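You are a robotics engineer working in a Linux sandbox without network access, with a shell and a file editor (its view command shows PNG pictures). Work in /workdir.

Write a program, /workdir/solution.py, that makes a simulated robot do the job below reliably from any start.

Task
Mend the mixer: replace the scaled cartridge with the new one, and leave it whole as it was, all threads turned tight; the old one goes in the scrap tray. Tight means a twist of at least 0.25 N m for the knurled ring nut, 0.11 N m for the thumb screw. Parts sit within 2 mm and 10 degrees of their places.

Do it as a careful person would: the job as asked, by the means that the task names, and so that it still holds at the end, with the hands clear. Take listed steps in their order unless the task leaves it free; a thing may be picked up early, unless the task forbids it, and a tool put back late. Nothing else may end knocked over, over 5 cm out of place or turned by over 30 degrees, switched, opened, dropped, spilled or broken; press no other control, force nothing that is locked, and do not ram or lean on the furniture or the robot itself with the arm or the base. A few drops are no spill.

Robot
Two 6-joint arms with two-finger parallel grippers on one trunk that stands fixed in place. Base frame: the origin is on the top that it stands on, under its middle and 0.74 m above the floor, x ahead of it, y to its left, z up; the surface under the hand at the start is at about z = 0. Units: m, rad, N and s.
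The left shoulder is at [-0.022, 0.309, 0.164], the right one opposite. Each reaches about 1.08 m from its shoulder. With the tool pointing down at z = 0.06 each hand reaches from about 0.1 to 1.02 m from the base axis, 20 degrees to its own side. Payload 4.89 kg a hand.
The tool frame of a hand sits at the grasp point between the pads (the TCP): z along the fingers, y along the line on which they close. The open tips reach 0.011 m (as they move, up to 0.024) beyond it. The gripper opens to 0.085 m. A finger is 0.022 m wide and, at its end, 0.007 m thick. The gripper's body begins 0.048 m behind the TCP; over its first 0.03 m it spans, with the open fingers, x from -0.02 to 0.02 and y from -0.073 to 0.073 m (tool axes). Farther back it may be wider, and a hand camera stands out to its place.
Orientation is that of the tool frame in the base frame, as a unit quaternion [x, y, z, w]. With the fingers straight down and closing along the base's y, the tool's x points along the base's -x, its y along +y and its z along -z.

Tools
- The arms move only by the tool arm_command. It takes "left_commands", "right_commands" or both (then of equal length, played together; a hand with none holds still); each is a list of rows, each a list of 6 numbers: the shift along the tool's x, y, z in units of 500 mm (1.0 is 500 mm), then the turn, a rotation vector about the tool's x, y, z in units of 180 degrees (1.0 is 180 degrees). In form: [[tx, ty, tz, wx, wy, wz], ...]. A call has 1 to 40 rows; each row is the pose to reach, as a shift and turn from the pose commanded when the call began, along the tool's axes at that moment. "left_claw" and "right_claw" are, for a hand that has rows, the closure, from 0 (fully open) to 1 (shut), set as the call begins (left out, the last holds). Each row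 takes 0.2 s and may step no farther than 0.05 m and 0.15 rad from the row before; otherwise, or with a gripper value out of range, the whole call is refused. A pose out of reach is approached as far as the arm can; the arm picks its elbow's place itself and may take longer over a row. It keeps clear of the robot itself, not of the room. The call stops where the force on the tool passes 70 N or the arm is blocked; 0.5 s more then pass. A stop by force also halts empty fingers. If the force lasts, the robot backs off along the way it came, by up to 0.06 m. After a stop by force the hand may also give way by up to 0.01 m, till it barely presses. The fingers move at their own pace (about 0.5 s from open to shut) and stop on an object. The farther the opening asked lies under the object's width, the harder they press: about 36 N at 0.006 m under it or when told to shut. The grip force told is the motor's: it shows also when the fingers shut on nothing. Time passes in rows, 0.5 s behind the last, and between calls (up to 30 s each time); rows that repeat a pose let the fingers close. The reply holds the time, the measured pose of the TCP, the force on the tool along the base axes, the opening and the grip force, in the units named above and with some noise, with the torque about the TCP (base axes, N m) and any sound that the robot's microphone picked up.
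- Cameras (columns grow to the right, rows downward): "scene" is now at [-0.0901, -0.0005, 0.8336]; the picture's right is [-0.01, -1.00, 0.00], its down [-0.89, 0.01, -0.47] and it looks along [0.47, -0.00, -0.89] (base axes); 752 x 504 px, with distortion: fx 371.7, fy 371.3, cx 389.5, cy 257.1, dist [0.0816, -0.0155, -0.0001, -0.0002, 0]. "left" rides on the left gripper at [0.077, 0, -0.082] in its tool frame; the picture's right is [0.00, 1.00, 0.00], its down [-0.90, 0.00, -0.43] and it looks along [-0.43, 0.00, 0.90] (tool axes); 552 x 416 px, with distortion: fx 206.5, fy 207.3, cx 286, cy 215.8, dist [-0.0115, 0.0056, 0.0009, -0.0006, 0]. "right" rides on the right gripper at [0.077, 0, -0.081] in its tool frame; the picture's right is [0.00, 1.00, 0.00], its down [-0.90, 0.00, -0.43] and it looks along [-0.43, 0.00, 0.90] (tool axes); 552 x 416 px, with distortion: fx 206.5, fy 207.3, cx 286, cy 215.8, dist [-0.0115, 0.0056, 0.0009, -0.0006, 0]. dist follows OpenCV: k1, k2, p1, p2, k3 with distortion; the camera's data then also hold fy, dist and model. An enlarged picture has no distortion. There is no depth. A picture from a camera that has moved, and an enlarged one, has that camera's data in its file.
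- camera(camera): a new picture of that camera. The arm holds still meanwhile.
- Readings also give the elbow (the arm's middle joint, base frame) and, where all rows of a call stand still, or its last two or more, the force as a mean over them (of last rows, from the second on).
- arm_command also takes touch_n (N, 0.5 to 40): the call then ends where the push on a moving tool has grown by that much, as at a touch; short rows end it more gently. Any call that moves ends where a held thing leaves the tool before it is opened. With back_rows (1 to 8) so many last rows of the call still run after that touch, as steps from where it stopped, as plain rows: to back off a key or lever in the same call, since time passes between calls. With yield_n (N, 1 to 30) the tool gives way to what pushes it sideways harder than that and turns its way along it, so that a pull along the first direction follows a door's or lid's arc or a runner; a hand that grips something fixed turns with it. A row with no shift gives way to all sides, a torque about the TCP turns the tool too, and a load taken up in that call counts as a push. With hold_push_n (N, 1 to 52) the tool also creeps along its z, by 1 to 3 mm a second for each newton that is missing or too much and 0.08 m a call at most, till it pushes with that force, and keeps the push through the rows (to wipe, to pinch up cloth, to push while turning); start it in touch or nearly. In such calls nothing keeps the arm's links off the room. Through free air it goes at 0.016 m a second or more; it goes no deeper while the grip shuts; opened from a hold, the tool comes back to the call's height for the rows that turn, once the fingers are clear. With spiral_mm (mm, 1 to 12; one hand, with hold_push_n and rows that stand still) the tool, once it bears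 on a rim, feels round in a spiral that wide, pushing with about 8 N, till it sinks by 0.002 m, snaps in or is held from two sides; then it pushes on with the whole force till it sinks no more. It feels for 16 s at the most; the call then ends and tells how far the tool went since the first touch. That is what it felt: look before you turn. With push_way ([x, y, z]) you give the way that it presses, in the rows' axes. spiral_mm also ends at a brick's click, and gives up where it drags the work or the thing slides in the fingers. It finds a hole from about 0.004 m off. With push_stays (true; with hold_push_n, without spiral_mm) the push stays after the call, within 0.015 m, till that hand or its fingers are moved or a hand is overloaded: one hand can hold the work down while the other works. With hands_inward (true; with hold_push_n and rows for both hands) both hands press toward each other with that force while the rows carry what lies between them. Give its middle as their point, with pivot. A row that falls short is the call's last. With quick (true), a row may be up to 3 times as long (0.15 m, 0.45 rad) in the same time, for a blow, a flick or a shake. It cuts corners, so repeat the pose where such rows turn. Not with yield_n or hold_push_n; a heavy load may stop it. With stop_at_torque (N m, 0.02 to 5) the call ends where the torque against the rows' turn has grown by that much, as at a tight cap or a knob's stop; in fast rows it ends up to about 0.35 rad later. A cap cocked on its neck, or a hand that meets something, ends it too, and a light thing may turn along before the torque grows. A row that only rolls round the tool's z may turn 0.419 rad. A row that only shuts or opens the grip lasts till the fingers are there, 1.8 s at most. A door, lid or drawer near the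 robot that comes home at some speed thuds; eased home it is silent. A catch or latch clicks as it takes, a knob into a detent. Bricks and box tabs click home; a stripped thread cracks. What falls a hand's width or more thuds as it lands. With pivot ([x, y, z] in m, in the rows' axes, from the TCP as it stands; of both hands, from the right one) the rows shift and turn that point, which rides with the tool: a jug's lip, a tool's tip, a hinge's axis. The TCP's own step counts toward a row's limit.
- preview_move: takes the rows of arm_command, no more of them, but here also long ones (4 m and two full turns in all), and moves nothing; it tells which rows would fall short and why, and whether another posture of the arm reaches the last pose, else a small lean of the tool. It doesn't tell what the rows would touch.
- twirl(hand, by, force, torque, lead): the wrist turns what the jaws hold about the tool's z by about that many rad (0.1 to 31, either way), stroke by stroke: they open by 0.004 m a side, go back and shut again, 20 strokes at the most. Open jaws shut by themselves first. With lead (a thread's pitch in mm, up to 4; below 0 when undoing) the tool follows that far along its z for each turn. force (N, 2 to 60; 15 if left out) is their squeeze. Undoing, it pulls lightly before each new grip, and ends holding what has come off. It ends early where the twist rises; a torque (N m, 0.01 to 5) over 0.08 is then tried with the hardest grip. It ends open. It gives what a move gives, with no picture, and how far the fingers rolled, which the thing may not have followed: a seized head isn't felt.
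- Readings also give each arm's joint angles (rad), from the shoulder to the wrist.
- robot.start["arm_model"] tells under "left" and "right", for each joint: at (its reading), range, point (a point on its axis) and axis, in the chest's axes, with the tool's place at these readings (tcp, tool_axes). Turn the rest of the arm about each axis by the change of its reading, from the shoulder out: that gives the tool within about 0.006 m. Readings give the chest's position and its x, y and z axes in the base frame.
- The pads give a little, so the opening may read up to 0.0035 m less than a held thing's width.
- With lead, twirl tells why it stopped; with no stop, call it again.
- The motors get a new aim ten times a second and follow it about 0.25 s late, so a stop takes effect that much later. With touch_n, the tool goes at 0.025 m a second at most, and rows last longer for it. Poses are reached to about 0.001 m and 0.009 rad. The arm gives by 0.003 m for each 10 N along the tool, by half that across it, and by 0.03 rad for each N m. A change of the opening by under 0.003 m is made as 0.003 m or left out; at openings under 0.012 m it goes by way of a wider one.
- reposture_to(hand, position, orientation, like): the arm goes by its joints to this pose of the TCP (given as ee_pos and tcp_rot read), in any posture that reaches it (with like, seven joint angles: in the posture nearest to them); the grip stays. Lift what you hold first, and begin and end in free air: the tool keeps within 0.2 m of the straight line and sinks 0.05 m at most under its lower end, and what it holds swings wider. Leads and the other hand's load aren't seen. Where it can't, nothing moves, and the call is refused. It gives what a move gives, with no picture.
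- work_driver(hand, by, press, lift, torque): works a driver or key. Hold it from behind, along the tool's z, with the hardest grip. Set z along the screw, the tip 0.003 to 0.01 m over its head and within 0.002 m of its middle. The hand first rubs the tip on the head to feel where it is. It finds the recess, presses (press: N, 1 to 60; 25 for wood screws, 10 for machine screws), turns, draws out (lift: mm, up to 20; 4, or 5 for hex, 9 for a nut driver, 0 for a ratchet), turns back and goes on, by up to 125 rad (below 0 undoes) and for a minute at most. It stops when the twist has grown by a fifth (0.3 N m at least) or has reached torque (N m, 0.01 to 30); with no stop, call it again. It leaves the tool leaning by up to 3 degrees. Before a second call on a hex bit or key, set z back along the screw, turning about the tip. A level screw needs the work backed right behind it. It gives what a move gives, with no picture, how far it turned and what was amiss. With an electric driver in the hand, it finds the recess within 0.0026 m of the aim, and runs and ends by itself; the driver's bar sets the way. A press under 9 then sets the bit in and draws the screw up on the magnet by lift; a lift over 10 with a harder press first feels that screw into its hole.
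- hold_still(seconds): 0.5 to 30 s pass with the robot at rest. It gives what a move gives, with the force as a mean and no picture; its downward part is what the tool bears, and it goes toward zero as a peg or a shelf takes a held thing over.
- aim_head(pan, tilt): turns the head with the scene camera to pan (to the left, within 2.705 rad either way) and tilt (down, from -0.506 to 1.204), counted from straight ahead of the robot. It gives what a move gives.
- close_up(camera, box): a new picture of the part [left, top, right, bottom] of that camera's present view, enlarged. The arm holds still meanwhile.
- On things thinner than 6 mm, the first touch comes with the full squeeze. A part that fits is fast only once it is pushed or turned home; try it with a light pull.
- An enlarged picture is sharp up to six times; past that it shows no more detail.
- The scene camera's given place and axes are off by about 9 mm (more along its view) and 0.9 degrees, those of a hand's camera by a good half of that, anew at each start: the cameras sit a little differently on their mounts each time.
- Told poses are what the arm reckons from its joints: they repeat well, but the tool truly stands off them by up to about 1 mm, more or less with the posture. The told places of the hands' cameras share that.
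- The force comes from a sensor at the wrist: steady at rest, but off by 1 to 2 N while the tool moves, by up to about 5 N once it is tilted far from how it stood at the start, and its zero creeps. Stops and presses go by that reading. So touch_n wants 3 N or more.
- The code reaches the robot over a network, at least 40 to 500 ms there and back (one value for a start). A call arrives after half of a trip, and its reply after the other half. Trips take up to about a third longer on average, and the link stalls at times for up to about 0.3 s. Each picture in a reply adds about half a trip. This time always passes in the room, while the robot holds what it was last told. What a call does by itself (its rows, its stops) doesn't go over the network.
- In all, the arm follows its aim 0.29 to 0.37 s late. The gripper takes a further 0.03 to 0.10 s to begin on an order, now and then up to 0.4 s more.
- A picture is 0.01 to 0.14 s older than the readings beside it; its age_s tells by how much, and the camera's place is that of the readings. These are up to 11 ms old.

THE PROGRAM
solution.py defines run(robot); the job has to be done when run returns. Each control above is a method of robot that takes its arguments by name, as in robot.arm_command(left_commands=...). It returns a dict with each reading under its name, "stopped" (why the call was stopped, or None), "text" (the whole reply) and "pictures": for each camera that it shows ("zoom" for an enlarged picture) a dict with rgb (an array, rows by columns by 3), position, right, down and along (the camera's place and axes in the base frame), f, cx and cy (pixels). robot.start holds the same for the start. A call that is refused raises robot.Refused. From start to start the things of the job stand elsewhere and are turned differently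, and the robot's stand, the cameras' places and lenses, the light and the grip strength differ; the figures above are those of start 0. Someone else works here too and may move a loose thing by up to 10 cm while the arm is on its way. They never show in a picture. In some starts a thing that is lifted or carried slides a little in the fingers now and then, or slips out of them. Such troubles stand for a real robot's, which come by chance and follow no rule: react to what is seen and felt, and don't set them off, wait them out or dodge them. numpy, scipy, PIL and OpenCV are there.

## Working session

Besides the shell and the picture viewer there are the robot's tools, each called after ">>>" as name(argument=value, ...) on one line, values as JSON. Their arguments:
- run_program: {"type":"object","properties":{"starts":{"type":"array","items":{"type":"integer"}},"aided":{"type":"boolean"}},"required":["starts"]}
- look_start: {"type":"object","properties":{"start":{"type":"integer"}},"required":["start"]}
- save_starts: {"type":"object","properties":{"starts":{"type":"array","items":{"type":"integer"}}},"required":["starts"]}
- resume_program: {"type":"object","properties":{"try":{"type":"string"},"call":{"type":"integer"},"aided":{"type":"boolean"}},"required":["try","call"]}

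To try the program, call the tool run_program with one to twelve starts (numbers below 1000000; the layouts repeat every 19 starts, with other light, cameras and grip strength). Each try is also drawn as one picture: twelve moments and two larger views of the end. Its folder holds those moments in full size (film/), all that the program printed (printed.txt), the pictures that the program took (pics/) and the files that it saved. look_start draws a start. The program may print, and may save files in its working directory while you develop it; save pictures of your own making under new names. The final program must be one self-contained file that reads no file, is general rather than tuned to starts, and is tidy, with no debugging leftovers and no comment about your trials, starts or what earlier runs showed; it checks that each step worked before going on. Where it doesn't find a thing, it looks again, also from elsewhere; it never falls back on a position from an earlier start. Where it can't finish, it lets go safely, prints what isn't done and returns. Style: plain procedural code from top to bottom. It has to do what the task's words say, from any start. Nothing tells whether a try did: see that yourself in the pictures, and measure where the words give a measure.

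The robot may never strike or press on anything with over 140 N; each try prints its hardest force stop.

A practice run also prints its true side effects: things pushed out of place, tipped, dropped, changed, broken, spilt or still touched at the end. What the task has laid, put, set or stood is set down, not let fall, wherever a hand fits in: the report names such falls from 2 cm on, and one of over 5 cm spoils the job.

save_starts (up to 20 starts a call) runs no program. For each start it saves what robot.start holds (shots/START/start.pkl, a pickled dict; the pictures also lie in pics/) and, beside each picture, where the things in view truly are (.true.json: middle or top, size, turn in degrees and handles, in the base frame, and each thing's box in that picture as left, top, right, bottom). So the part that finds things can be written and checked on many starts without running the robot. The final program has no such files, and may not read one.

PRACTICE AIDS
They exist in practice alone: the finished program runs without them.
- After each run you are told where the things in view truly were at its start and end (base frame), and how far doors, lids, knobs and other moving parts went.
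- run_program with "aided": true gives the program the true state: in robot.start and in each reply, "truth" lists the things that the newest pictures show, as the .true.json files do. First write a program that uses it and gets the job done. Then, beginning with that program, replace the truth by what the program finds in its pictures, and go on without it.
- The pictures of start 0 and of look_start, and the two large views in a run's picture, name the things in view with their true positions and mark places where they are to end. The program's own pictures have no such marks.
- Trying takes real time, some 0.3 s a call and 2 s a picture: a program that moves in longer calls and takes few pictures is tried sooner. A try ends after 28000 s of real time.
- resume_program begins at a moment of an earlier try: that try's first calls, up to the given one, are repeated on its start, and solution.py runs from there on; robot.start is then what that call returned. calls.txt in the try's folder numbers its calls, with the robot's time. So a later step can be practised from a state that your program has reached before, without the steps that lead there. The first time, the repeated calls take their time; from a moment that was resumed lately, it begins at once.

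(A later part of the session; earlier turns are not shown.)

```bash
cd /workdir; cat src/d_finding.py
```

```text
# ---------------------------------------------------------------- finding things

GAZES = [(0.0, 1.15), (0.3, 1.1), (-0.3, 1.1), (0.0, 0.95)]  # pan and tilt of the head, tried in turn
LOOKOUTS = np.array([(0.2, -0.3), (0.4, -0.2), (0.45, 0.2), (0.3, 0.55)])  # places over which the hand looks round the table


def begin(robot):
    state.update(robot=robot, reading=robot.start, held=None, lost={}, misses=collections.Counter(), gazes=itertools.cycle(GAZES),
                 bases={}, cameras={}, fixes={}, table={}, aligned=set())
    where.clear()
    for hand in SIDE:
        state['bases'][hand] = np.array(robot.start['arm_model'][hand]['point'][0][:2])
        state['fixes'][hand] = np.zeros(6)
        pic = robot.start['pictures'][hand]
        state['cameras'][hand] = pic, np.linalg.inv(tool(hand)) @ camera_frame(pic)


def from_hand(hand, pic):
    """A picture with its camera placed by the hand's reading and by how the camera was found to sit."""
    T = tool(hand) @ state['cameras'][hand][1]
    return corrected(dict(pic, right=T[:3, 0], down=T[:3, 1], along=T[:3, 2], position=T[:3, 3]), state['fixes'][hand])


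def picture(camera):
    pic = call('camera', camera=camera)['pictures'][camera]
    pic = from_hand(camera, pic) if camera in SIDE else corrected(pic, state['fixes'][camera])
    if camera not in state['table']:
        pixels = project(pic, np.insert(grid((0.25, 0), 0.25, 0.02), 2, 0, 1))
        state['table'][camera] = np.median(pick_pixels(pic['rgb'], pixels[inside(pic, pixels)]), 0) + 4
    return dict(pic, table=state['table'][camera])


def close_up(hand, point, half):
    """An enlarged picture of what lies within half of a point."""
    pic = from_hand(hand, state['cameras'][hand][0])
    size = np.array(pic['rgb'].shape[1::-1])
    span = size * np.clip(half / pixel_size(pic, point) / size[1], 0.09, 0.5)
    middle = np.clip(project(pic, point), span, size - span)
    box = [int(value) for value in np.r_[middle - span, middle + span]]
    return dict(from_hand(hand, call('close_up', camera=hand, box=box)['pictures']['zoom']), table=state['table'][hand])


def mixer_shape(whole):
    """The outline and the blocks of the mixer, in its own frame: whole, or without its lever."""
    top = [THINGS[name] for name in ('lever', 'thumb screw') if whole]
    edges = [THINGS['mixer']['edges']] + [moved(frame(z=thing['seat']), thing['edges']) for thing in top]
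    return np.vstack(edges), THINGS['mixer']['blocks'] + [box + thing['seat'] * UP for thing in top for box in thing['blocks'][::2]]


def reconcile(pics, T, edges, blocks):
    """The camera's fix and the mixer's frame that make pictures from all round agree, and the share of the outline found."""
    places = np.array([search(pic, edges, 0, grid(T[:2, 3], 0.027, 0.003), 0.003, [yaw_of(T)])[1][:3, 3] for pic in pics])
    T = frame(*places.mean(0), yaw_of(T))
    shift = np.mean([(T[:3, 3] - place) @ camera_frame(pic)[:3, :3] for pic, place in zip(pics, places)], 0)
    shown = [edges[unhidden(pic, moved(T, edges), T, blocks)] for pic in pics]
    leeway = [0.004, 0.004, 0.01, 0.01, 0.01, 0.005, 0.01, 0.01, 0.05]
    fits = [fit(lambda q: [(corrected(pic, q[:6]), moved(frame(q[6], q[7], 0, q[8]), part)) for pic, part in zip(pics, shown)],
                [*(shift + depth * UP), 0, 0, 0, *T[:2, 3], yaw_of(T)], leeway, (reach, 0.003, 0.002, 0.001, 0.001))
            for depth in (-0.016, 0, 0.016) for reach in (0.004, 0.008)]
    q, share = max(fits, key=lambda entry: entry[1])
    return q[:6], frame(q[6], q[7], 0, q[8]), share


def align_camera(hand):
    """Looks at the mixer from four sides, which tells both how the hand's camera sits and where the mixer stands."""
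    edges, blocks = mixer_shape(on_mixer('lever'))
    T, pics = where['mixer'], []
    travel(hand, stand_at(hand, T[:3, 3] + 0.34 * UP) + 2.4 * TURNED, 0.085)
    score, T = search(picture(hand), edges, 0, grid(T[:2, 3], 0.06, 0.006), 0.006, yaw_of(T) + np.radians([-8, 0, 8]))
    if score < 0.2:
        raise Setback('the mixer is not where it seemed to be')
    for turn in (2.4, 0.8, -0.8, -2.4):
        travel(hand, stand_at(hand, T[:3, 3] + 0.275 * UP) + turn * TURNED)
        pics.append(close_up(hand, T[:3, 3] + 0.16 * UP, 0.085))
    fix, T, share = reconcile(pics, T, edges, blocks)
    state['fixes'][hand] = state['fixes'][hand] + fix
    if share < 0.45:
        raise Setback('the pictures of the mixer do not agree')
    state['aligned'].add(hand)
    return T


def table_places(step=0.006):
    return np.stack(np.meshgrid(np.arange(-0.04, 0.82, step), np.arange(-0.64, 0.65, step)), -1).reshape(-1, 2)


def match(pic, name, level, places, step):
    """The best match (score, frame) of a thing that has its middle over one of these places."""
    edges, turns = THINGS[name]['edges'], THINGS[name]['turns']
    shift = frame(*-edges[:, :2].mean(0))
    score, T = search(pic, moved(shift, edges), level, places, step, np.arange(turns) * 2 * math.pi / turns)
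    return score, T @ shift


def may_show(pic, name, width, marked=True):
    """Those of the marked pixels that have a colour which a thing may have, spread to this width."""
    marked = marked & ~coloured(pic, 'table')
    if 'colour' in THINGS[name]:
        marked &= coloured(pic, THINGS[name]['colour'])
    return cv2.dilate(marked.astype(np.uint8), np.ones((width, width))) > 0


def spot(pic, names, places, marked=True, least=0.25):
    """Looks for a thing in any of these lies, at those of the places that are marked in the picture, and notes where it is."""
    width, matches = 3 + 2 * int(0.014 / np.median(pixel_size(pic, np.insert(places, 2, 0, 1)))), []
    pic, marked = dict(pic, marked=may_show(pic, names[0], 7, marked)), may_show(pic, names[0], width, marked)
    for name in names:
        middles = np.insert(places, 2, 0.5 * THINGS[name]['edges'][:, 2].max(), 1)
        pixels = project(pic, middles)
        middles = middles[inside(pic, pixels) & pick_pixels(marked, pixels)]
        for other in where.keys() - set(names):
            middles = middles[unhidden(pic, middles, where[other], THINGS[other]['blocks'])]
        if len(middles):
            matches.append((*match(pic, name, 0, middles[:, :2], 0.006), name))
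    score, T, name = max(matches, key=lambda entry: entry[0], default=(0, None, None))
    if score > least:
        where[name] = T
    return score > least


def turned_to_arrow(pic, T):
    """Of the four ways that a cartridge's square stem allows, the one in which its red arrow points along x."""
    arrow = np.array([(x, y * (0.0125 - x), 0.062) for x in np.linspace(0.0062, 0.0105, 5) for y in np.linspace(-0.55, 0.55, 5)])
    red, ways, scores = coloured(pic, 'reddish'), [T @ frame(yaw=k * math.pi / 2) for k in range(4)], []
    for way in ways:
        points = carry(way, arrow)
        points = points[unhidden(pic, points + 0.003 * UP, way, [column(0.007, 0.066, 0.087)])]
        scores.append(3 * pick_pixels(red, project(pic, points)).sum() - len(points))
    return ways[int(np.argmax(scores))]


def match_tilted(pic, part, middle, levels):
    """The best match (score, frame) of a round part at any tilt, near a place and with its lowest point at one of these levels."""
    edges, fits = SOLIDS[part], []
    for pitch in np.radians(np.arange(0, 181, 15)):
        T = frame(pitch=-pitch) @ frame(z=-edges[:, 2].max() / 2)
        low, yaws = carry(T, edges[:, :3])[:, 2].min(), np.linspace(0, 2 * math.pi, 1 + int(32 * math.sin(pitch)), endpoint=False)
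        T = sweep([pic], edges[::2], [frame(z=level - low, yaw=yaw) @ T for level in levels for yaw in yaws], grid(middle, 0.027, 0.003), 0.003)[0][1]
        for reach in (0.004, 0.002):
            T = settled([pic], edges, T, [0.003, 0.003, 0.003, 0.001, 0.15, 0.15], reach)
        fits.append((likeness(pic, edges, T), T))
    return max(fits, key=lambda entry: entry[0])


def measure(hand, part, wary=False):
    """Measures where and how a part lies near where it is thought to be, warily apart from other things. Tells whether it is there."""
    thought = lie_of(part)
    middle, fits = middle_of(thought), []
    pic, level = close_up(hand, middle, 0.085 if part == 'lever' else 0.07), ground(middle)
    del where[thought]
    if wary:
        pic['marked'] = unexplained(pic, 0.002)
    leeway = [0.003, 0.003, 0.004, 0.3, 0.1, 0.1] if level else [0.003, 0.003, 0.0003, 0.3, 0.001, 0.001]
    for name in lies(part):
        edges = THINGS[name]['edges']
        T = match(pic, name, level, grid(middle, 0.027, 0.003), 0.003)[1]
        if name.endswith('cartridge'):
            T = search(pic, edges, level, grid(T[:2, 3], 0.003, 0.003), 0.003, np.radians(np.arange(0, 90, 6)))[1]
        T = settled([pic], edges, T, leeway, 0.002)
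        fits.append((likeness(pic, edges, T), name, T))
    faint = 0.11 if part == 'lever' else 0.03  # an underside shows its edges less clearly
    score, name, T = max(fits, key=lambda entry: entry[0] + 0.02 * (entry[1] == thought) + faint * entry[1].endswith('upside down'))
    tilted = match_tilted(pic, part, middle, [level]) if wary and 0.1 < score < 0.48 and part != 'lever' else (0, None)
    if tilted[0] > (score + 0.1 if score > 0.36 else 0.3):
        note_askew(part, tilted[1])
    elif score > 0.36:
        where[name] = turned_to_arrow(pic, T) if name.endswith('cartridge') else T
    else:
        state['lost'][part] = middle
        return False
    name = lie_of(part)
    where['wall'][0, 3] = max(where['wall'][0, 3], carry(where[name], THINGS[name]['edges'][:, :3])[:, 0].max())
    return True


def measure_on_mixer(hand, name):
    """The frame of the topmost part on the mixer, and its likeness there."""
    edges, T = THINGS[name]['edges'], seat(name)
    pic = close_up(hand, carry(T, edges[:, :3].mean(0)), 0.06 if name == 'lever' else 0.045)
    poses = [frame(z=T[2, 3] + z, yaw=yaw_of(T)) for z in np.arange(-0.002, 0.012, 0.001)]
    rise = sweep([pic], edges, poses, T[None, :2, 3], 0.0015)[0][1][2, 3] - T[2, 3]
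    leeway = [0.0004, 0.0004, 0.003, 0.05, 0.01, 0.01]
    T = T @ frame(*fit(lambda q: [(pic, moved(T @ frame(*q), edges))], [0, 0, rise, 0, 0, 0], leeway, (0.002, 0.001, 0.0007))[0])
    return turned_to_arrow(pic, T) if 'cartridge' in name else T, likeness(pic, edges, T)


def measure_in_hand():
    """Measures how the held part lies in the jaws: it may have slid along the pads or turned between them."""
    held = state['held']
    edges = THINGS[held['name']]['edges']
    pic = close_up(held['hand'], carry(tool(held['hand']) @ held['grasp'], edges[:, :3].mean(0)), 0.06 if 'lever' in held['name'] else 0.05)
    T, pads = tool(held['hand']), frame(z=PADS)

    def lying(q):
        return T @ pads @ frame(*q[:3], 0, q[3]) @ np.linalg.inv(pads) @ held['grasp'] @ frame(yaw=q[4])

    slides = [(x, 0, z, pitch, 0) for x in np.arange(-0.012, 0.013, 0.0015) for z in np.arange(-0.006, 0.01, 0.003)
              for pitch in np.arange(-0.3, 0.31, 0.1)]
    poses = [lying(slide) for slide in slides]
    best = sweep([pic], edges[::2], poses, np.zeros((1, 2)), 0.002)[0][1]
    guess = slides[int(np.argmin([abs(pose - best).sum() for pose in poses]))]
    turn = 0.1 if held['name'].endswith('cartridge') else 1e-4
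    firm, loose = [0.001, 0.0003, 0.0002, 0.002, turn], [0.003, 0.0003, 0.003, 0.1, turn]
    fits = [fit(lambda q: [(pic, moved(lying(q), edges))], start, leeway, (0.002, 0.0015, 0.001, 0.0007))
            for start, leeway in (([0] * 5, firm), ([0] * 5, loose), (guess, loose))]
    q, share = fits[int(np.argmax([fits[0][1] + 0.1, fits[1][1], fits[2][1]]))]
    if share > 0.3:
        held['grasp'] = np.linalg.inv(T) @ lying(q)


def hands():
    """The hands in the order in which they are tried, each with its camera aligned."""
    for hand in SIDE:
        if hand not in state['aligned']:
            align_camera(hand)
        yield hand


def hover(hand, place, heights, side=0.0):
    """Takes the open hand over a place or beside it, with its camera as far as may be on the side away from the mixer. Tells whether it could."""
    away = place[:2] - where['mixer'][:2, 3]
    offsets = [(0, 0), *circle(0.07, 0, count=8)[:, :2], *circle(0.12, 0, count=8)[:, :2]]
    for offset, height, turn in itertools.product(offsets, heights, (0, 0.5, -0.5, 1, -1, 1.5, -1.5)):
        x, y = place[:2] + offset
        stand = stand_at(hand, (x, y, height), math.atan2(-away[1], -away[0]) + side + turn)
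        over_table = x > -0.04 and abs(y) < 0.64 and 0.2 < stand[1] < 0.95
        if over_table and arm_room(hand, stand_frame(hand, stand), 0.085) > 0.02 and in_reach(hand, stand, 0.085):
            travel(hand, stand, 0.085)
            return True
    return False


def views(last):
    """Pictures in which to look for a thing, each with the pixels where it may be: the head's, then the hand's from several places."""
    park()
    pic = state['overview'] = picture('scene')
    yield pic, abs(tones(pic, 1.0) - tones(state['first view'], 1.0)).max(2) > 0.15
    round_mixer = where['mixer'][:3, 3] + circle(0.15, 0, count=4)[:, :3]
    for place in [last, *round_mixer, *LOOKOUTS]:
        if hover('left', place, (0.3, 0.36)):
            pic = picture('left')
            yield pic, (np.arange(len(pic['rgb'])) < 0.57 * len(pic['rgb']))[:, None]


def seek(part):
    """Looks for a loose thing from afar, and then from close by at whatever may be it. Tells whether it was found."""
    places = table_places()
    for pic, marked in views(state['lost'].get(part, where['mixer'][:3, 3])):
        marked = marked & unexplained(pic, 0.008)
        for _ in range(3):
            if not spot(pic, lies(part), places, marked, 0.15):
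                break
            middle = middle_of(lie_of(part))
            if part == 'scrap tray' or next((measure(hand, part, True) for hand in hands() if hover(hand, middle, (0.16, 0.2, 0.24, 0.28))), False):
                return True
            where.pop(lie_of(part), None)
            places = places[np.linalg.norm(places - middle[:2], axis=1) > 0.02]
    return False


def seek_perched(part):
    """Looks whether a round part has stayed hanging on the mixer's top or lying on its spout. Tells whether it was found."""
    for along, levels, side in ((0, (0.155, 0.165, 0.175), 0), (0, (0.155, 0.165, 0.175), math.pi), (0.06, (0.1,), 0), (0.11, (0.1,), 0)):
        place = carry(where['mixer'], (along, 0, levels[0] + 0.02))
        if part != 'lever' and hover('left', place, (0.28, 0.31), side):
            pic = close_up('left', place, 0.06)
            score, T = match_tilted(dict(pic, marked=may_show(pic, part, 15)), part, place, levels)
            if score > 0.45:
                note_askew(part, T)
                return True
    return False


def match_propped(pics):
    """The best match (score, frame) of the lever with its blade on the spout, or with its hub on the mixer's top."""
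    mixer, edges, fits = where['mixer'], SOLIDS['lever'], []
    places = corners(np.array([(-0.02, -0.024, 0), (0.12, 0.024, 0)]))
    places = np.stack(np.meshgrid(np.arange(-0.02, 0.1, 0.004), np.arange(-0.024, 0.025, 0.004)), -1).reshape(-1, 2) @ mixer[:2, :2].T
    for pitch in np.radians(np.arange(0, 91, 10)):
        on_spout = 0.1 - carry(frame(pitch=pitch), edges[:, :3])[:, 2].min()
        heights = [on_spout, *[z for z in np.arange(0.172, 0.205, 0.006) if z > on_spout + 0.003]]
        poses = [mixer @ frame(0, 0, z, yaw, pitch) for z in heights for yaw in np.radians(np.arange(-30, 31, 10))]
        T = sweep(pics, THINGS['lever']['edges'], poses, places, 0.004)[0][1]
        for reach in (0.004, 0.002):
            T = settled(pics, THINGS['lever']['edges'], T, [0.003, 0.003, 0.003, 0.15, 0.15, 0.15], reach)
        fits.append((np.mean([likeness(pic, THINGS['lever']['edges'], T) for pic in pics]), T))
    return max(fits, key=lambda entry: entry[0])


def seek_propped():
    """Looks from three sides whether the lever has stayed propped on the mixer. Tells whether it was found."""
    middle, *places = carry(where['mixer'], [(0.04, 0, 0.16), (0.05, -0.07, 0), (0.1, 0, 0), (0.05, 0.07, 0)])
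    pics = [close_up('left', middle, 0.085) for place in places if hover('left', place, (0.29, 0.33))]
    score, T = match_propped(pics) if pics else (0, None)
    if score > 0.3:
        note_askew('lever', T)
    return score > 0.3


def far_edge(pic):
    """How far ahead the table ends."""
    ahead = np.arange(0.3, 1.2, 0.01)
    points = np.stack(np.meshgrid(ahead, np.arange(-0.6, 0.6, 0.02), 0, indexing='ij'), -1)
    return ahead[pick_pixels(coloured(pic, 'table'), project(pic, points)).mean((1, 2)) > 0.2].max(initial=0)


def survey():
    """Finds the mixer and all that stands round it, with the head turned another way each time that it is called."""
    where.clear()
    state['fixes']['scene'] = np.zeros(6)
    park()
    pan, tilt = next(state['gazes'])
    call('aim_head', pan=pan, tilt=tilt)
    pic = picture('scene')
    places = table_places(0.012)
    ahead = places[(places[:, 0] > 0.08) & (abs(places[:, 1]) < 0.5)]
    score, rough = search(pic, mixer_shape(True)[0], 0, ahead, 0.012, np.arange(24) * math.pi / 12)
    card_score, card = search(pic, THINGS['leaflet']['edges'], 0, table_places(0.02), 0.02, np.radians(np.arange(-48, 49, 8)))
    if min(score, card_score) < 0.2:
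        raise Setback('the mixer and its leaflet are not to be seen')
    where.update({'leaflet': card, 'wall': frame(max(far_edge(pic) - 0.01, card[0, 3] + 0.1))})
    loose = ['scrap tray', 'new cartridge']
    for name in loose:
        spot(pic, [name], table_places())
    where['mixer'] = rough
    where.update({name: seat(name) for name in ('thumb screw', 'lever', 'shroud', 'ring nut', 'old cartridge')})
    mixer = align_camera('left')
    shift = (mixer - rough)[:3, 3]
    for name in where:
        where[name] = mixer @ frame(z=THINGS[name].get('seat', 0)) if name == 'mixer' or on_mixer(name) else frame(*shift) @ where[name]
    where.update({'trunk': frame(), **{hand + ' base': frame(*state['bases'][hand]) for hand in SIDE}})
    state['fixes']['scene'] = np.r_[shift @ camera_frame(pic)[:3, :3], 0, 0, 0]
    state['first view'] = state['overview'] = corrected(pic, state['fixes']['scene'])
    for name in loose:
        if name not in where and not seek(name):
            raise Setback(f'the {name} is nowhere to be seen')


def follow(pic, name, doubt):
    """Notes where a thing is now, if a picture shows it farther from its place than the camera may be wrong."""
    last = where[name]
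    if not spot(pic, [name], grid(last[:2, 3], 0.132, 0.006)) or np.linalg.norm((where[name] - last)[:2, 3]) < doubt:
        where[name] = last


def look_round():
    """Looks with the head whether someone has moved the tray or the new cartridge."""
    pic = picture('scene')
    for name in ('scrap tray', 'new cartridge'):
        if name in where and not on_mixer(name):
            follow(pic, name, 0.015)
```

```bash
cd /workdir; head -c 29000 src/e_job.py
```

```text
# ---------------------------------------------------------------- taking and setting down

LEAN = -0.52  # of a hand that is to tip a part by a quarter turn, or to keep clear of something
BACK = frame(z=-0.07)  # from where a shove begins to where the hand stands before and after it


def grasp_frame(name, T, turn, lean):
    """The tool frame that grasps a part at T, with the fingertips just off the ground."""
    thing = THINGS[name]
    tips = 0.011 - 0.013 * (thing['width'] / 0.085) ** 2
    height = max(thing['grasp'] - PADS, tips * math.cos(lean) + 0.011 * abs(math.sin(lean)) + 0.0015)
    return frame(*T[:3, 3], yaw_of(T)) @ frame(0, 0, height, turn, lean) @ frame(z=PADS) @ FLIP


def serves(hand, name, turn, lean):
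    """Tells whether a grasp lets a part be tipped into its next lie or, if it has none, be put where it belongs."""
    if 'next' in THINGS[name]:
        return lean < LEAN / 2 and (THINGS[name]['turns'] == 1 or math.cos(turn) > 0)
    seated = stand_at(hand, where['mixer'][:3, 3], yaw_of(where['mixer']) + turn)
    wrist_allows, arrow_shows = abs(seated[3] - seated[0]) < 2.8, math.cos(turn) < 0.3
    return abs(lean) < 0.1 and 'askew' not in name and {'lever': wrist_allows, 'new cartridge': wrist_allows and arrow_shows}.get(name, True)


def shaft_room(hand, T, opening, without, floor):
    """The least gap round a hand that comes straight down to T."""
    return min(arm_room(hand, frame(z=z) @ T, opening, without, floor) for z in (0, 0.045, 0.09))


def grasps(hand, name, T, first=0.0):
    """The ways (gap, serves, stand) to grasp a part at T."""
    thing = THINGS[name]
    for turn, lean in itertools.product(first + np.arange(24) * math.pi / 12 if thing['turns'] == 1 else (0, math.pi), (0, LEAN, -LEAN)):
        goal = grasp_frame(name, T, turn, lean)
        yield shaft_room(hand, goal, thing['opening'], [name], T[2, 3] + 0.008), serves(hand, name, turn, lean), stand_of(hand, goal)


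def grasp_stand(hand, name, T, any_grasp=True):
    """The best stand in which the hand grasps a part at T, or None: one that serves, with most room round the arm."""
    now = stand_now(hand)
    options = [(good, min(gap, 0.04) - 0.003 * abs(stand[3] - stand[0] - now[3] + now[0]), tuple(stand))
               for gap, good, stand in grasps(hand, name, T, now[3] - yaw_of(T)) if gap > 0.004 and (good or any_grasp)]
    return next((np.array(stand) for *_, stand in sorted(options, reverse=True) if in_reach(hand, np.array(stand), THINGS[name]['opening'])), None)


def grasp(hand, name, goal):
    """Lowers the open hand round a part and shuts it."""
    part, height = THINGS[name].get('part', name), lower(hand, goal)
    if height < 0.005:
        if height > 0.001:
            lift(hand, 0.002)
        if on_mixer(name):
            bring_to_centre(hand)
        else:
            jaws(hand, 0)
        if holds(hand, name):
            state['misses'][part] = 0
            return
        jaws(hand, THINGS[name]['opening'])
    state['misses'][part] += 1
    state['lost'][part] = where.pop(name)[:3, 3]
    lift(hand, 0.04)
    raise Setback(f'the fingers did not get the {name}')


def note_held(hand, name):
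    """Notes how a part lies in the hand that has grasped it, and what it is to become when it is put down."""
    thing, T = THINGS[name], where.pop(name)
    if thing['turns'] == 1 and 'next' in thing:
        T = T @ frame(yaw=yaw_of(tool(hand)) - yaw_of(T))
    relative = np.linalg.inv(tool(hand)) @ T
    relative[1, 3] = 0
    good = serves(hand, name, yaw_of(np.linalg.inv(relative)), lean_of(tool(hand)))
    held = state['held'] = {'hand': hand, 'name': name, 'grasp': relative, 'serves': good, 'becomes': name, 'tip': np.eye(4)}
    if 'askew' in name:
        held['becomes'] = lies(thing['part'])[0]
    if good and 'next' in thing:
        held.update(becomes=thing['next'], tip=THINGS[thing['next']].get('rest', np.eye(4)) @ np.linalg.inv(thing['rest']))


def take_from_table(hand, part):
    """Picks a part off the table. Tells whether this hand could get at it."""
    measured = False
    for looks in range(8):
        if not lie_of(part) and not seek(part):
            raise Setback(f'the {part} is nowhere to be seen')
        name = lie_of(part)
        stand = grasp_stand(hand, name, where[name])
        if stand is None:
            return False
        goal = stand_frame(hand, stand)
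        if measured and math.dist(goal[:2, 3], read(hand, 'ee_pos')[:2]) < 0.005 and abs(stand - stand_now(hand))[3:].max() < 0.1 * looks:
            grasp(hand, name, goal)
            note_held(hand, name)
            lift(hand, 0.025)
            return True
        travel(hand, stand + 0.045 * HIGHER, THINGS[name]['opening'])
        measured = name not in lies(part) or measure(hand, part)
    raise Setback(f'the {part} could not be measured')


def take_from_behind(part):
    """Where a part lies behind an arm's base, turns that arm outward and tries the other hand. Tells whether it got the part."""
    x, y, _ = middle_of(lie_of(part))
    if x > 0.1 or abs(y) < 0.2:
        return False
    hand = 'left' if y > 0 else 'right'
    park()
    go(hand, OUTWARD[hand])
    return take_from_table(OTHER[hand], part)


def strokes(hand, name, way, least):
    """The strokes (length, first tool frame) in which the shut fingers can push a part one way, with at least this gap round the arm."""
    points = carry(where[name], THINGS[name]['edges'][:, :3])
    tips = min(points[:, 2].max() - 0.007, 0.014)
    points = points[points[:, 2] > tips]
    start = points.mean(0) + (((points - points.mean(0)) @ way).min() - 0.022) * way
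    for turn, lean in itertools.product(np.arange(4) * math.pi / 2, (0, LEAN, -LEAN, -2 * LEAN)):
        T = frame(*start[:2], tips + 0.011 * abs(math.sin(lean)), math.atan2(way[1], way[0]) + turn, lean) @ frame(z=0.024) @ FLIP
        clear = [arm_room(hand, frame(*(0.01 * k * way)) @ T, 0, [name], tips - 0.002) > least for k in range(9)]
        length = 0.01 * (np.argmin(clear + [False]) - 1)
        if length > 0.025 and min(shaft_room(hand, T @ BACK, 0, [], 0), arm_room(hand, T @ frame(z=-0.03), 0, [], tips)) > least:
            yield length, T


def shoves(hand, name, least):
    """The shoves (first tool frame, shift) that bring a part nearer to where it can be grasped, the best first."""
    T, options = where[name], []
    points = carry(T, THINGS[name]['edges'][:, :3])
    for way in circle(1, 0, count=24)[:, :3]:
        for length, start in sorted(strokes(hand, name, way, least), key=lambda stroke: 0.01 * abs(lean_of(stroke[1])) - stroke[0])[:1]:
            gaps = [room(np.c_[points + s * way, 0 * points[:, 0]], [name], 0.011) for s in np.linspace(0, length - 0.01, 4)]
            end = frame(*((length - 0.012) * way)) @ T
            if min(gaps) > min(gaps[0] - 0.002, 0.003) and end[0, 3] > min(T[0, 3], 0.04):
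                gap = max(gap for other in SIDE for gap, *_ in grasps(other, name, end))
                options.append((min(gap, 0.02) + 0.5 * min(gaps[-1], 0.06) + 0.2 * length, start, length * way))
    return [option[1:] for option in sorted(options, key=lambda option: -option[0])]


def shove(part):
    """Pushes a part gently out of a tight place. Tells whether there was a way to do so."""
    name = lie_of(part)
    for least in (0.003, -0.003):
        for hand in hands():
            for T, shift in shoves(hand, name, least):
                if in_reach(hand, stand_of(hand, T @ BACK), 0):
                    travel(hand, stand_of(hand, T @ BACK), 0)
                    state['lost'][part] = where.pop(name)[:3, 3] + shift
                    if not play(hand, straight(tool(hand), T, 0.004), touch_n=5):
                        play(hand, straight(T, frame(*shift) @ T, 0.004), touch_n=12)
                    play(hand, straight(tool(hand), T, 0.01) + straight(T, T @ BACK, 0.02))
                    return True
    return False


def holding(goal):
    """The tool frame that puts the held part at the frame goal."""
    return goal @ state['held']['tip'] @ np.linalg.inv(state['held']['grasp'])


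def goal_at(hand, place, twist):
    """The frame at a place where the held part comes to be with the wrist turned so far from its middle."""
    return frame(*place, stand_at(hand, place)[3] + twist - yaw_of(holding(np.eye(4))))


def can_put(hand, goal):
    T, opening = holding(goal), THINGS[state['held']['name']]['opening']
    return arm_room(hand, T, opening) > 0.035 and in_reach(hand, stand_of(hand, T), None)


def over(hand, goal, height):
    """Carries the held part over the frame goal, and returns the tool frame that would put it there."""
    travel(hand, stand_of(hand, holding(goal)) + height * HIGHER)
    measure_in_hand()
    return holding(goal)


def release(hand, T):
    held, state['held'] = state['held'], None
    where[held['becomes']] = T
    jaws(hand, THINGS[held['name']]['opening'])


def set_down(hand, goal):
    name = state['held']['name']
    if lower(hand, over(hand, goal, 0.045), 0.005, 0.006) > 0.008:
        lift(hand, 0.04)
        raise Setback(f'something is in the way of the {name}')
    release(hand, goal)
    lift(hand, 0.045)


def free_place(hand):
    """A frame on the bare table, near the mixer, where the held part can be set down and taken up again."""
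    name, pic, places = state['held']['becomes'], state['overview'], table_places(0.02)
    bare = cv2.erode(coloured(pic, 'table').astype(np.uint8), np.ones((3, 3))) > 0
    for place in places[np.argsort(np.linalg.norm(places - where['mixer'][:2, 3], axis=1))]:
        if not 0.3 < np.linalg.norm(place - state['bases'][hand]) < 0.7 or room(np.array([(*place, 0, 0.02)])) < 0.06:
            continue
        for twist in (0, -math.pi / 2, math.pi / 2):
            T = goal_at(hand, (*place, 0), twist)
            feet = hull(name, T) * (1, 1, 0, 0)
            pixels = project(pic, (feet[:, None, :3] + circle(0.04, 0, count=8)[:, :3]).reshape(-1, 3))
            if room(feet) > 0.06 and (inside(pic, pixels) & pick_pixels(bare, pixels)).mean() > 0.98:
                if can_put(hand, T) and grasp_stand(hand, name, T, False) is not None:
                    return T
    raise Setback(f'there is no free place for the {name}')


def pick_up(part):
    """Takes a part from where it lies. One that lies amiss or in a tight place is tipped or moved until it can be grasped as it should."""
    if state['misses'][part] > 1:
        shove(part)
    for _ in range(10):
        if state['held'] or any(take_from_table(hand, part) for hand in hands()) or take_from_behind(part):
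            held = state['held']
            if held['serves'] and ('next' not in THINGS[held['name']] or held['becomes'] == 'thumb screw'):
                return
            set_down(held['hand'], free_place(held['hand']))
        elif not shove(part):
            state['lost'][part] = where.pop(lie_of(part))[:3, 3]
            raise Setback(f'neither hand can get at the {part}')
    raise Setback(f'the {part} does not come to stand upright')


# ---------------------------------------------------------------- work on the mixer

def wrist_turn():
    """How far the left wrist is turned from its middle."""
    now = stand_now('left')
    return now[3] - now[0]


def stand_over(name, turn, rise=0.0):
    """The stand in which the left hand grasps a part on the mixer, with the wrist turned so far from its middle."""
    return stand_at('left', seat(name)[:3, 3] + (THINGS[name]['grasp'] + rise) * UP) + turn * TURNED


def rise_of(name):
    """How far over its seat a part on the mixer is."""
    return where[name][2, 3] - THINGS[name]['seat']


def look_at_mixer(name, height, least=0.38):
    """Looks at the topmost part from over it, and notes where it is. Tells whether it is there."""
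    stand = stand_over(name, np.clip(wrist_turn(), -2.8, 2.8))
    travel('left', (*stand[:2], max(stand[2] + 0.03, height), *stand[3:]), THINGS[name]['opening'])
    T, score = measure_on_mixer('left', name)
    if score > least:
        where[name] = T
    return score > least


def locate(part):
    """Finds a part again that was lost: first on the mixer, if it was lost near it and the fingers have not missed it there, then on the table."""
    if not state['held'] and not lie_of(part):
        axis = where['mixer'][:3, 3]
        likely = math.dist(state['lost'].get(part, axis)[:2], axis[:2]) < 0.15 and not state['misses'][part]
        if not (likely and (look_at_mixer(part, 0.275) or part == 'lever' and seek_propped()) or seek(part) or look_at_mixer(part, 0.26) or seek_perched(part)):
            raise Setback(f'the {part} is nowhere to be seen')


def feel_axis():
    """Grips the thumb screw two ways, which draws the hand onto the mixer's axis."""
    ways, levels = [], []
    for turn in (-STROKE / 2 + math.pi / 2, -STROKE / 2):
        stand = stand_over('thumb screw', turn)
        if ways:
            order('left', rows_for(0, math.pi / 2, 4))
        else:
            travel('left', stand + 0.03 * HIGHER, THINGS['thumb screw']['opening'])
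        grasp('left', 'thumb screw', stand_frame('left', stand))
        ways.append(tool('left')[:2, 1])
        levels.append(ways[-1] @ read('left', 'ee_pos')[:2])
        jaws('left', THINGS['thumb screw']['opening'])
    shift = frame(*(np.linalg.solve(ways, levels) - where['mixer'][:2, 3]))
    if np.linalg.norm(shift[:3, 3]) > 0.004:
        raise Setback('the thumb screw is not where it was seen')
    where.update({name: shift @ T for name, T in where.items() if name == 'mixer' or on_mixer(name)})


def regrip(name, roll):
    jaws('left', THINGS[name]['opening'])
    order('left', rows_for(0, roll, 1 + int(abs(roll) / 0.41)))


def unscrew(name):
    """Turns a part until a light pull shows it free, and ends holding it."""
    thing, risen = THINGS[name], np.clip(rise_of(name), 0, THINGS[name]['thread'])
    stand = stand_over(name, -STROKE / 2, risen)
    if np.abs(stand - stand_now('left')).max() > 0.03:
        travel('left', stand + 0.035 * HIGHER, thing['opening'])
    grasp('left', name, stand_frame('left', stand))
    for _ in range(12):
        rise = min(thing['pitch'] * STROKE / (2 * math.pi), thing['thread'] - risen)
        risen += rise
        order('left', rows_for(rise, -STROKE, 14) + rows_for(rise, -STROKE, 1) * 2)
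        before = read('left', 'force')[2]
        if risen > 0.7 * thing['thread']:
            order('left', rows_for(0.003, 0, 2) + rows_for(0.003, 0, 1) * 2)
            if before - read('left', 'force')[2] < 3.5 and holds('left', name):
                return
            order('left', rows_for(-0.003, 0, 1))
        regrip(name, STROKE)
        jaws('left', 0)
    raise Setback(f'the {name} does not come off')


def loosen_screw():
    """Undoes the thumb screw and leaves it loose in the lever, which carries it from then on."""
    locate('thumb screw')
    feel_axis()
    unscrew('thumb screw')
    order('left', rows_for(-0.005, 0, 4), touch_n=3)
    jaws('left', THINGS['thumb screw']['opening'])
    lift('left', 0.02)


def take_from_mixer(name):
    """Grasps the topmost part on the mixer, undoing it if it has a thread, and draws it off."""
    thing = THINGS[name]
    if 'pitch' in thing:
        unscrew(name)
        where[name] = frame(z=thing['thread'] + 0.003) @ seat(name)
    else:
        turn = np.clip(wrist_turn(), -2.0, 2.0)
        if name == 'lever':
            turn = near(yaw_of(seat(name)) - stand_over(name, 0)[0], 0, math.pi)
        stand = stand_over(name, turn, rise_of(name))
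        travel('left', stand + 0.04 * HIGHER, thing['opening'])
        grasp('left', name, stand_frame('left', stand))
    note_held('left', name)
    if name == 'lever':
        where.pop('thumb screw', None)
    if order('left', rows_for(0.012, 0, 4), touch_n=40):
        release('left', seat(name))
        raise Setback(f'the {name} is stuck')
    lift('left', 0.2 - thing['seat'] if 'cartridge' not in name else 0.05)


def take(part):
    """Gets a part into a hand, and tells which."""
    locate(part)
    if on_mixer(part):
        take_from_mixer(part)
    else:
        pick_up(part)
    return state['held']['hand']


def take_off(part):
    """Takes a part off the mixer and sets it down on the table."""
    locate(part)
    if not state['held'] and on_mixer(lie_of(part)):
        take(part)
    if state['held']:
        look_round()
        set_down(state['held']['hand'], free_place(state['held']['hand']))


def tray_place(hand):
    """A frame in the tray where the held part can be set down: with room round it and the hand, and near the middle."""
    name, options = state['held']['name'], []
    for x, y, twist in itertools.product(np.linspace(-0.045, 0.045, 7), (-0.02, 0, 0.02), np.linspace(-2.7, 2.7, 19)):
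        place = carry(where['scrap tray'], (x, y, 0.004))
        T = goal_at(hand, place, twist)
        gap = min(room(hull(name, T)), arm_room(hand, holding(T), THINGS[name]['opening']))
        if gap > 0.004 and math.dist(place[:2], state['bases'][hand]) > 0.23:
            options.append((min(gap, 0.012) - 0.03 * math.hypot(x, y) - 0.0001 * abs(twist), T))
    for _, T in sorted(options, key=lambda option: -option[0])[:40]:
        if in_reach(hand, stand_of(hand, holding(T)), None):
            return T
    raise Setback('the scrap tray is out of reach')


def scrap(part):
    """Sets a part down in the tray. One that has fallen into it is set down anew, if the hand can get at it."""
    locate(part)
    name = lie_of(part)
    if not name or not in_tray(middle_of(name)) or grasp_stand('left', name, where[name]) is not None:
        hand = take(part)
        look_round()
        travel(hand, stand_of(hand, holding(tray_place(hand))) + 0.08 * HIGHER)
        follow(picture(hand), 'scrap tray', 0)
        set_down(hand, tray_place(hand))
        if not measure(hand, part) or not in_tray(middle_of(lie_of(part))):
            raise Setback(f'the {part} is not seen in the tray')


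def push(hand, force, rows=None, **options):
    """Presses straight down."""
    order(hand, rows or [STILL] * 6, hold_push_n=force, push_way=(-tool(hand)[2, :3]).tolist(), **options)


def slide_on(hand, name):
    """Lowers the held part onto its seat, or onto the mouth of its thread, and lets go of it there. One that balks is put down to be taken anew."""
    thing, keyed = THINGS[name], name in ('lever', 'new cartridge')
    goal = frame(z=thing.get('thread', 0)) @ seat(name)
    if not keyed:
        goals = [goal_at(hand, goal[:3, 3], twist) for twist in (STROKE / 2 if name == 'ring nut' else 0, -1.5, 1.5, -2.5, 2.5)]
        goal = next((T for T in goals if in_reach(hand, stand_of(hand, holding(T)), None)), goals[0])
    T = over(hand, goal, max(0.207 - goal[2, 3], 0.03) if 'cartridge' not in name else thing['entry'] + 0.02)

    def height():
        return read(hand, 'ee_pos')[2] - T[2, 3]

    lower(hand, T, thing['entry'] - thing.get('thread', 0) + 0.004, 0.002)
    for remedy in ('spiral', 'wiggle', 'spiral', None):
        last = math.inf
        while last - height() > 0.002 and height() > 0.002:
            last = height()
            push(hand, 8)
        if height() < 0.003:
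            push(hand, thing['push'])
            release(hand, goal)
            return lift(hand, 0.04)
        if remedy == 'spiral':
            push(hand, 8, [STILL] * 2, spiral_mm=4)
        elif remedy == 'wiggle' and keyed:
            push(hand, 6, [[0, 0, 0, 0, 0, 0.12 * math.sin(k * math.pi / 10) / math.pi] for k in range(1, 21)])
    lift(hand, thing['entry'] - height() + 0.015)
    set_down(hand, free_place(hand))
    raise Setback(f'the {name} does not go on')


def press_home(name):
    """Presses on a part with both fingertips, so that it snaps on."""
    stand = stand_over(name, np.clip(wrist_turn(), -2.8, 2.8), 0.018)
    travel('left', stand + 0.015 * HIGHER, 0.034)
    lower('left', stand_frame('left', stand), 0.007, 0.003)
    push('left', 32)
    lift('left', 0.04)


def tighten(name, twist):
    """Turns a part on by a little, and tells whether it then bore this twist."""
    if wrist_turn() < -0.8:
        regrip(name, -2.0)
    stopped = call('twirl', hand='left', by=1.5, force=30, torque=twist, lead=THINGS[name]['pitch'] * 1000)['stopped']
    return 'rose to the torque' in (stopped or '')


def screw_down(name):
    """Runs a part down its thread, slowly toward the end, and turns it tight."""
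    thing, lead, stalls = THINGS[name], THINGS[name]['pitch'] / (2 * math.pi), 0
    stand = stand_over(name, STROKE / 2, np.clip(rise_of(name), 0, thing['thread']))
    if np.abs(stand - stand_now('left')).max() > 0.03:
        travel('left', stand + 0.03 * HIGHER, thing['opening'])
    grasp('left', name, stand_frame('left', stand))
    for _ in range(12):
        left, sink = max(rise_of(name), 0), lead * STROKE
        stalled = order('left', rows_for(-min(sink, left), STROKE, 14 if left > 1.3 * sink else 28), stop_at_torque=thing['drag'])
        where[name] = frame(z=-min(lead * (STROKE / 2 - wrist_turn() + 1.5 * stalled), left)) @ where[name]
        if stalled and tighten(name, thing['twists'][min(stalls, 2)]):
            return jaws('left', thing['opening'])
        stalls = stalls + 1 if stalled else 0
        regrip(name, wrist_turn() - STROKE / 2)
        jaws('left', 0)
    raise Setback(f'the {name} does not get tight')


def check_seated(name):
    """Looks whether a part that was put on sits at its height and points its way."""
    del where[name]
    state['lost'].pop(name, None)
    if not look_at_mixer(name, 0.232, 0.2):
        raise Setback(f'the {name} is not seen on the mixer')
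    turn = yaw_of(np.linalg.inv(seat(name)) @ where[name]) if name in ('lever', 'new cartridge') else 0
    if abs(rise_of(name)) > (0.0012 if name == 'shroud' else 0.002) or abs(turn) > 0.1:
        raise Setback(f'the {name} does not sit as it should')
    where[name] = seat(name)


def put_on(name):
    """Puts a part in its place on the mixer and makes it fast."""
    locate(name)
    if name != 'thumb screw' or not on_mixer(name):
        slide_on(take(name), name)
    if 'pitch' in THINGS[name]:
        screw_down(name)
    if name == 'shroud':
        press_home(name)
    check_seated(name)


# ---------------------------------------------------------------- the job

STEPS = [
    ('find the mixer, the scrap tray and the new cartridge', survey, ()),
    ('undo the thumb screw', loosen_screw, ()),
    ('take off the lever', take_off, ('lever',)),
    ('take off the shroud', take_off, ('shroud',)),
    ('take off the ring nut', take_off, ('ring nut',)),
    ('put the old cartridge in the scrap tray', scrap, ('old cartridge',)),
    ('fit the new cartridge', put_on, ('new cartridge',)),
    ('fit the ring nut and turn it tight', put_on, ('ring nut',)),
    ('fit the shroud', put_on, ('shroud',)),
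    ('fit the lever', put_on, ('lever',)),
    ('turn the thumb screw tight', put_on, ('thumb screw',))]


def get_clear():
    """Lifts the hands off whatever they have met."""
    for hand in SIDE:
        if read(hand, 'ee_pos')[2] < 0.26:
            if not state['held']:
                jaws(hand, min(read(hand, 'width') + 0.012, 0.085))
            lift(hand, 0.03)


def tidy_up():
    """Sets down what is still held, and parks the arms."""
    if state['held']:
        hand = state['held']['hand']
        set_down(hand, free_place(hand))
    park()


def attempt(words, step, arguments):
    """Does a step, and begins it anew after a setback. Tells whether it got done."""
    for tried in range(6):
        try:
            if tried:
                get_clear()
            step(*arguments)
            return True
        except (Setback, state['robot'].Refused, LookupError, ValueError) as reason:
            print(f'While trying to {words}: {reason}.')
    return False


def run(robot):
    begin(robot)
    left = list(STEPS)
    while left and attempt(*left[0]):
        del left[0]
    attempt('get the hands clear', tidy_up, ())
    print('Not done: ' + '; '.join(words for words, *_ in left) + '.' if left else 'The mixer is mended.')
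```

```bash
cd /workdir; ls runs | tail -40; cat dev/w.sh; cat dev/util.py; cat dev/show.py; ls runs/052_start174; cat dev/x3.py dev/x6.py
```

```text
049_start155
049_start156
049_start157
049_start158
050_start147
050_start151
050_start157
050_start158
050_start159
050_start160
050_start161
050_start162
050_start163
050_start164
050_start165
050_start166
051_start101
051_start102
051_start103
051_start104
051_start105
051_start106
052_start167
052_start168
052_start169
052_start170
052_start171
052_start172
052_start173
052_start174
052_start175
052_start176
052_start177
052_start178
053_start169
053_start170
053_start172
053_start173
053_start175
053_start176
#!/bin/bash
# w.sh run from lines [include-regex]
grep -vE "^   -> (search|fit|likeness)|preview every|^spot|^hover|spot False|hover True|^measure|^take_from_table" /workdir/runs/$1/trace.txt | sed 's/ g=[0-9.]*//; s/ arm / /; s/  */ /g; s/, /,/g; s/ Tz=[-0-9.]*//; s/claw=/c/; s/touch_n=/T/; s/knurled //; s/chrome //' | awk -v p="$2" 'f||$0~p{f=1;print}' | grep -E "${4:-.}" | cut -c1-${5:-170} | head -n ${3:-60}
import json,glob,cv2,numpy as np,sys
def load(f):
    p=json.load(open(f[:-4]+'.json'))
    for k in ('position','right','down','along','dist'):
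        if k in p: p[k]=np.array(p[k],float)
    p['rgb']=cv2.imread(f)[:,:,::-1].copy(); p['file']=f
    return p
def pics(run,kind='*'):
    d=sorted(glob.glob(f'/workdir/runs/{run}*'))[0]
    return [load(f) for f in sorted(glob.glob(f'{d}/pics/*_{kind}.png'))]
def pic(run,n):
    d=sorted(glob.glob(f'/workdir/runs/{run}*'))[0]
    return load(glob.glob(f'{d}/pics/{n:03d}_*.png')[0])
def tile(ims,cols,out='/workdir/m1.png',size=None):
    if size: ims=[cv2.resize(i,size,interpolation=cv2.INTER_AREA) for i in ims]
    ims=list(ims)
    while len(ims)%cols: ims.append(ims[0]*0)
    cv2.imwrite(out,np.vstack([np.hstack(ims[i:i+cols]) for i in range(0,len(ims),cols)])[:,:,::-1])
sys.path.insert(0,'/workdir')
def draw(p,outline,scale=1,col=(0,255,0),im=None):
    from lib import project,facing
    if im is None: im=cv2.resize(p['rgb'],None,fx=scale,fy=scale,interpolation=cv2.INTER_CUBIC)
    for u,v in project(p,outline[facing(p,outline),:3]):
        if abs(u)<5000 and abs(v)<5000: cv2.circle(im,(int(round(((u+.5)*scale-.5)*16)),int(round(((v+.5)*scale-.5)*16))),16,col,-1,cv2.LINE_AA,4)
    return im
import pickle
def recs(run):
    """pictures of a traced run, corrected, with the trace's records"""
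    from lib import corrected
    d=sorted(glob.glob(f'/workdir/runs/{run}*'))[0]
    D=pickle.load(open(d+'/data.pkl','rb'))
    F=[f for f in sorted(glob.glob(d+'/pics/*.png')) if not f.split('/')[-1].startswith('000')]
    assert len(F)==len(D),(len(F),len(D))
    for r,f in zip(D,F):
        p=load(f); r['raw']=p; r['pic']=corrected(p,r['fixes'].get(r['camera'],np.zeros(6)))
        if 'seen' in r: r['pic']=dict(r['seen'],rgb=p['rgb'])
        r['true']={t['name']:t for t in r['truth'] or []}
    return D
import sys; sys.path.insert(0,'/workdir/dev')
from util import *
# show.py cols run:n,n,n run:n ...
ims=[]
for a in sys.argv[2:]:
    run,ns=a.split(':'); ns=[int(n) for n in ns.split(',')]
    R={r['n']:r for r in recs(run)}
    for n in ns:
        im=cv2.resize(R[n]['raw']['rgb'],(552,416),interpolation=cv2.INTER_AREA); cv2.putText(im,f'{run}:{n}',(5,20),0,0.6,(255,255,0),1); ims.append(im)
tile(ims,int(sys.argv[1]))
calls.txt
film
film.png
pics
printed.txt
solution.py

# ---- dev: let go of things at random, to practise the recovery
_order = order
_DROP = {'p': 0.22, 'parts': None, 'per_step': 1, 'step': None, 'n': 0}
def order(hand, rows, opening=None, **options):
    held = state['held']
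    if 'rng' not in _DROP:
        _DROP['rng'] = np.random.default_rng(int(state['robot'].start['pictures']['scene']['rgb'].sum()) % 100000)
    rng = _DROP['rng']
    rows = np.array(rows, float)
    if held and held['hand'] == hand and not options and opening is None and np.linalg.norm(rows[-1, :3]) > 0.04 and _DROP['n'] < _DROP['per_step'] and (not _DROP['parts'] or any(p in held['name'] for p in _DROP['parts'])) and rng.random() < _DROP['p']:
        _DROP['n'] += 1
        k = int(rng.integers(1, len(rows)))
        frames = [tool(hand) @ np.r_[np.c_[Rotation.from_rotvec(r[3:] * math.pi).as_matrix(), r[:3] * 0.5], [[0, 0, 0, 1]]] for r in rows]
        _order(hand, rows[:k])
        _say('DROP', held['name'], _fmt(tool(hand) @ held['grasp']), _STACK)
        print('DROP', held['name'], _fmt(tool(hand) @ held['grasp']))
        rest = rows_to(hand, frames[k:k + 3])
        return _order(hand, rest, min(THINGS[held['name']]['width'] + 0.008, 0.085))
    return _order(hand, rows, opening, **options)
_attempt = attempt
def attempt(*a):
    _DROP['n'] = 0
    _say('STEP', a[0])
    return _attempt(*a)

# ---- dev: begin with a later gaze
_begin = begin
def begin(robot):
    _begin(robot)
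    k = 1 + int(robot.start['pictures']['scene']['rgb'].sum()) % 3
    for _ in range(k): next(state['gazes'])
    print('gaze', k)
```

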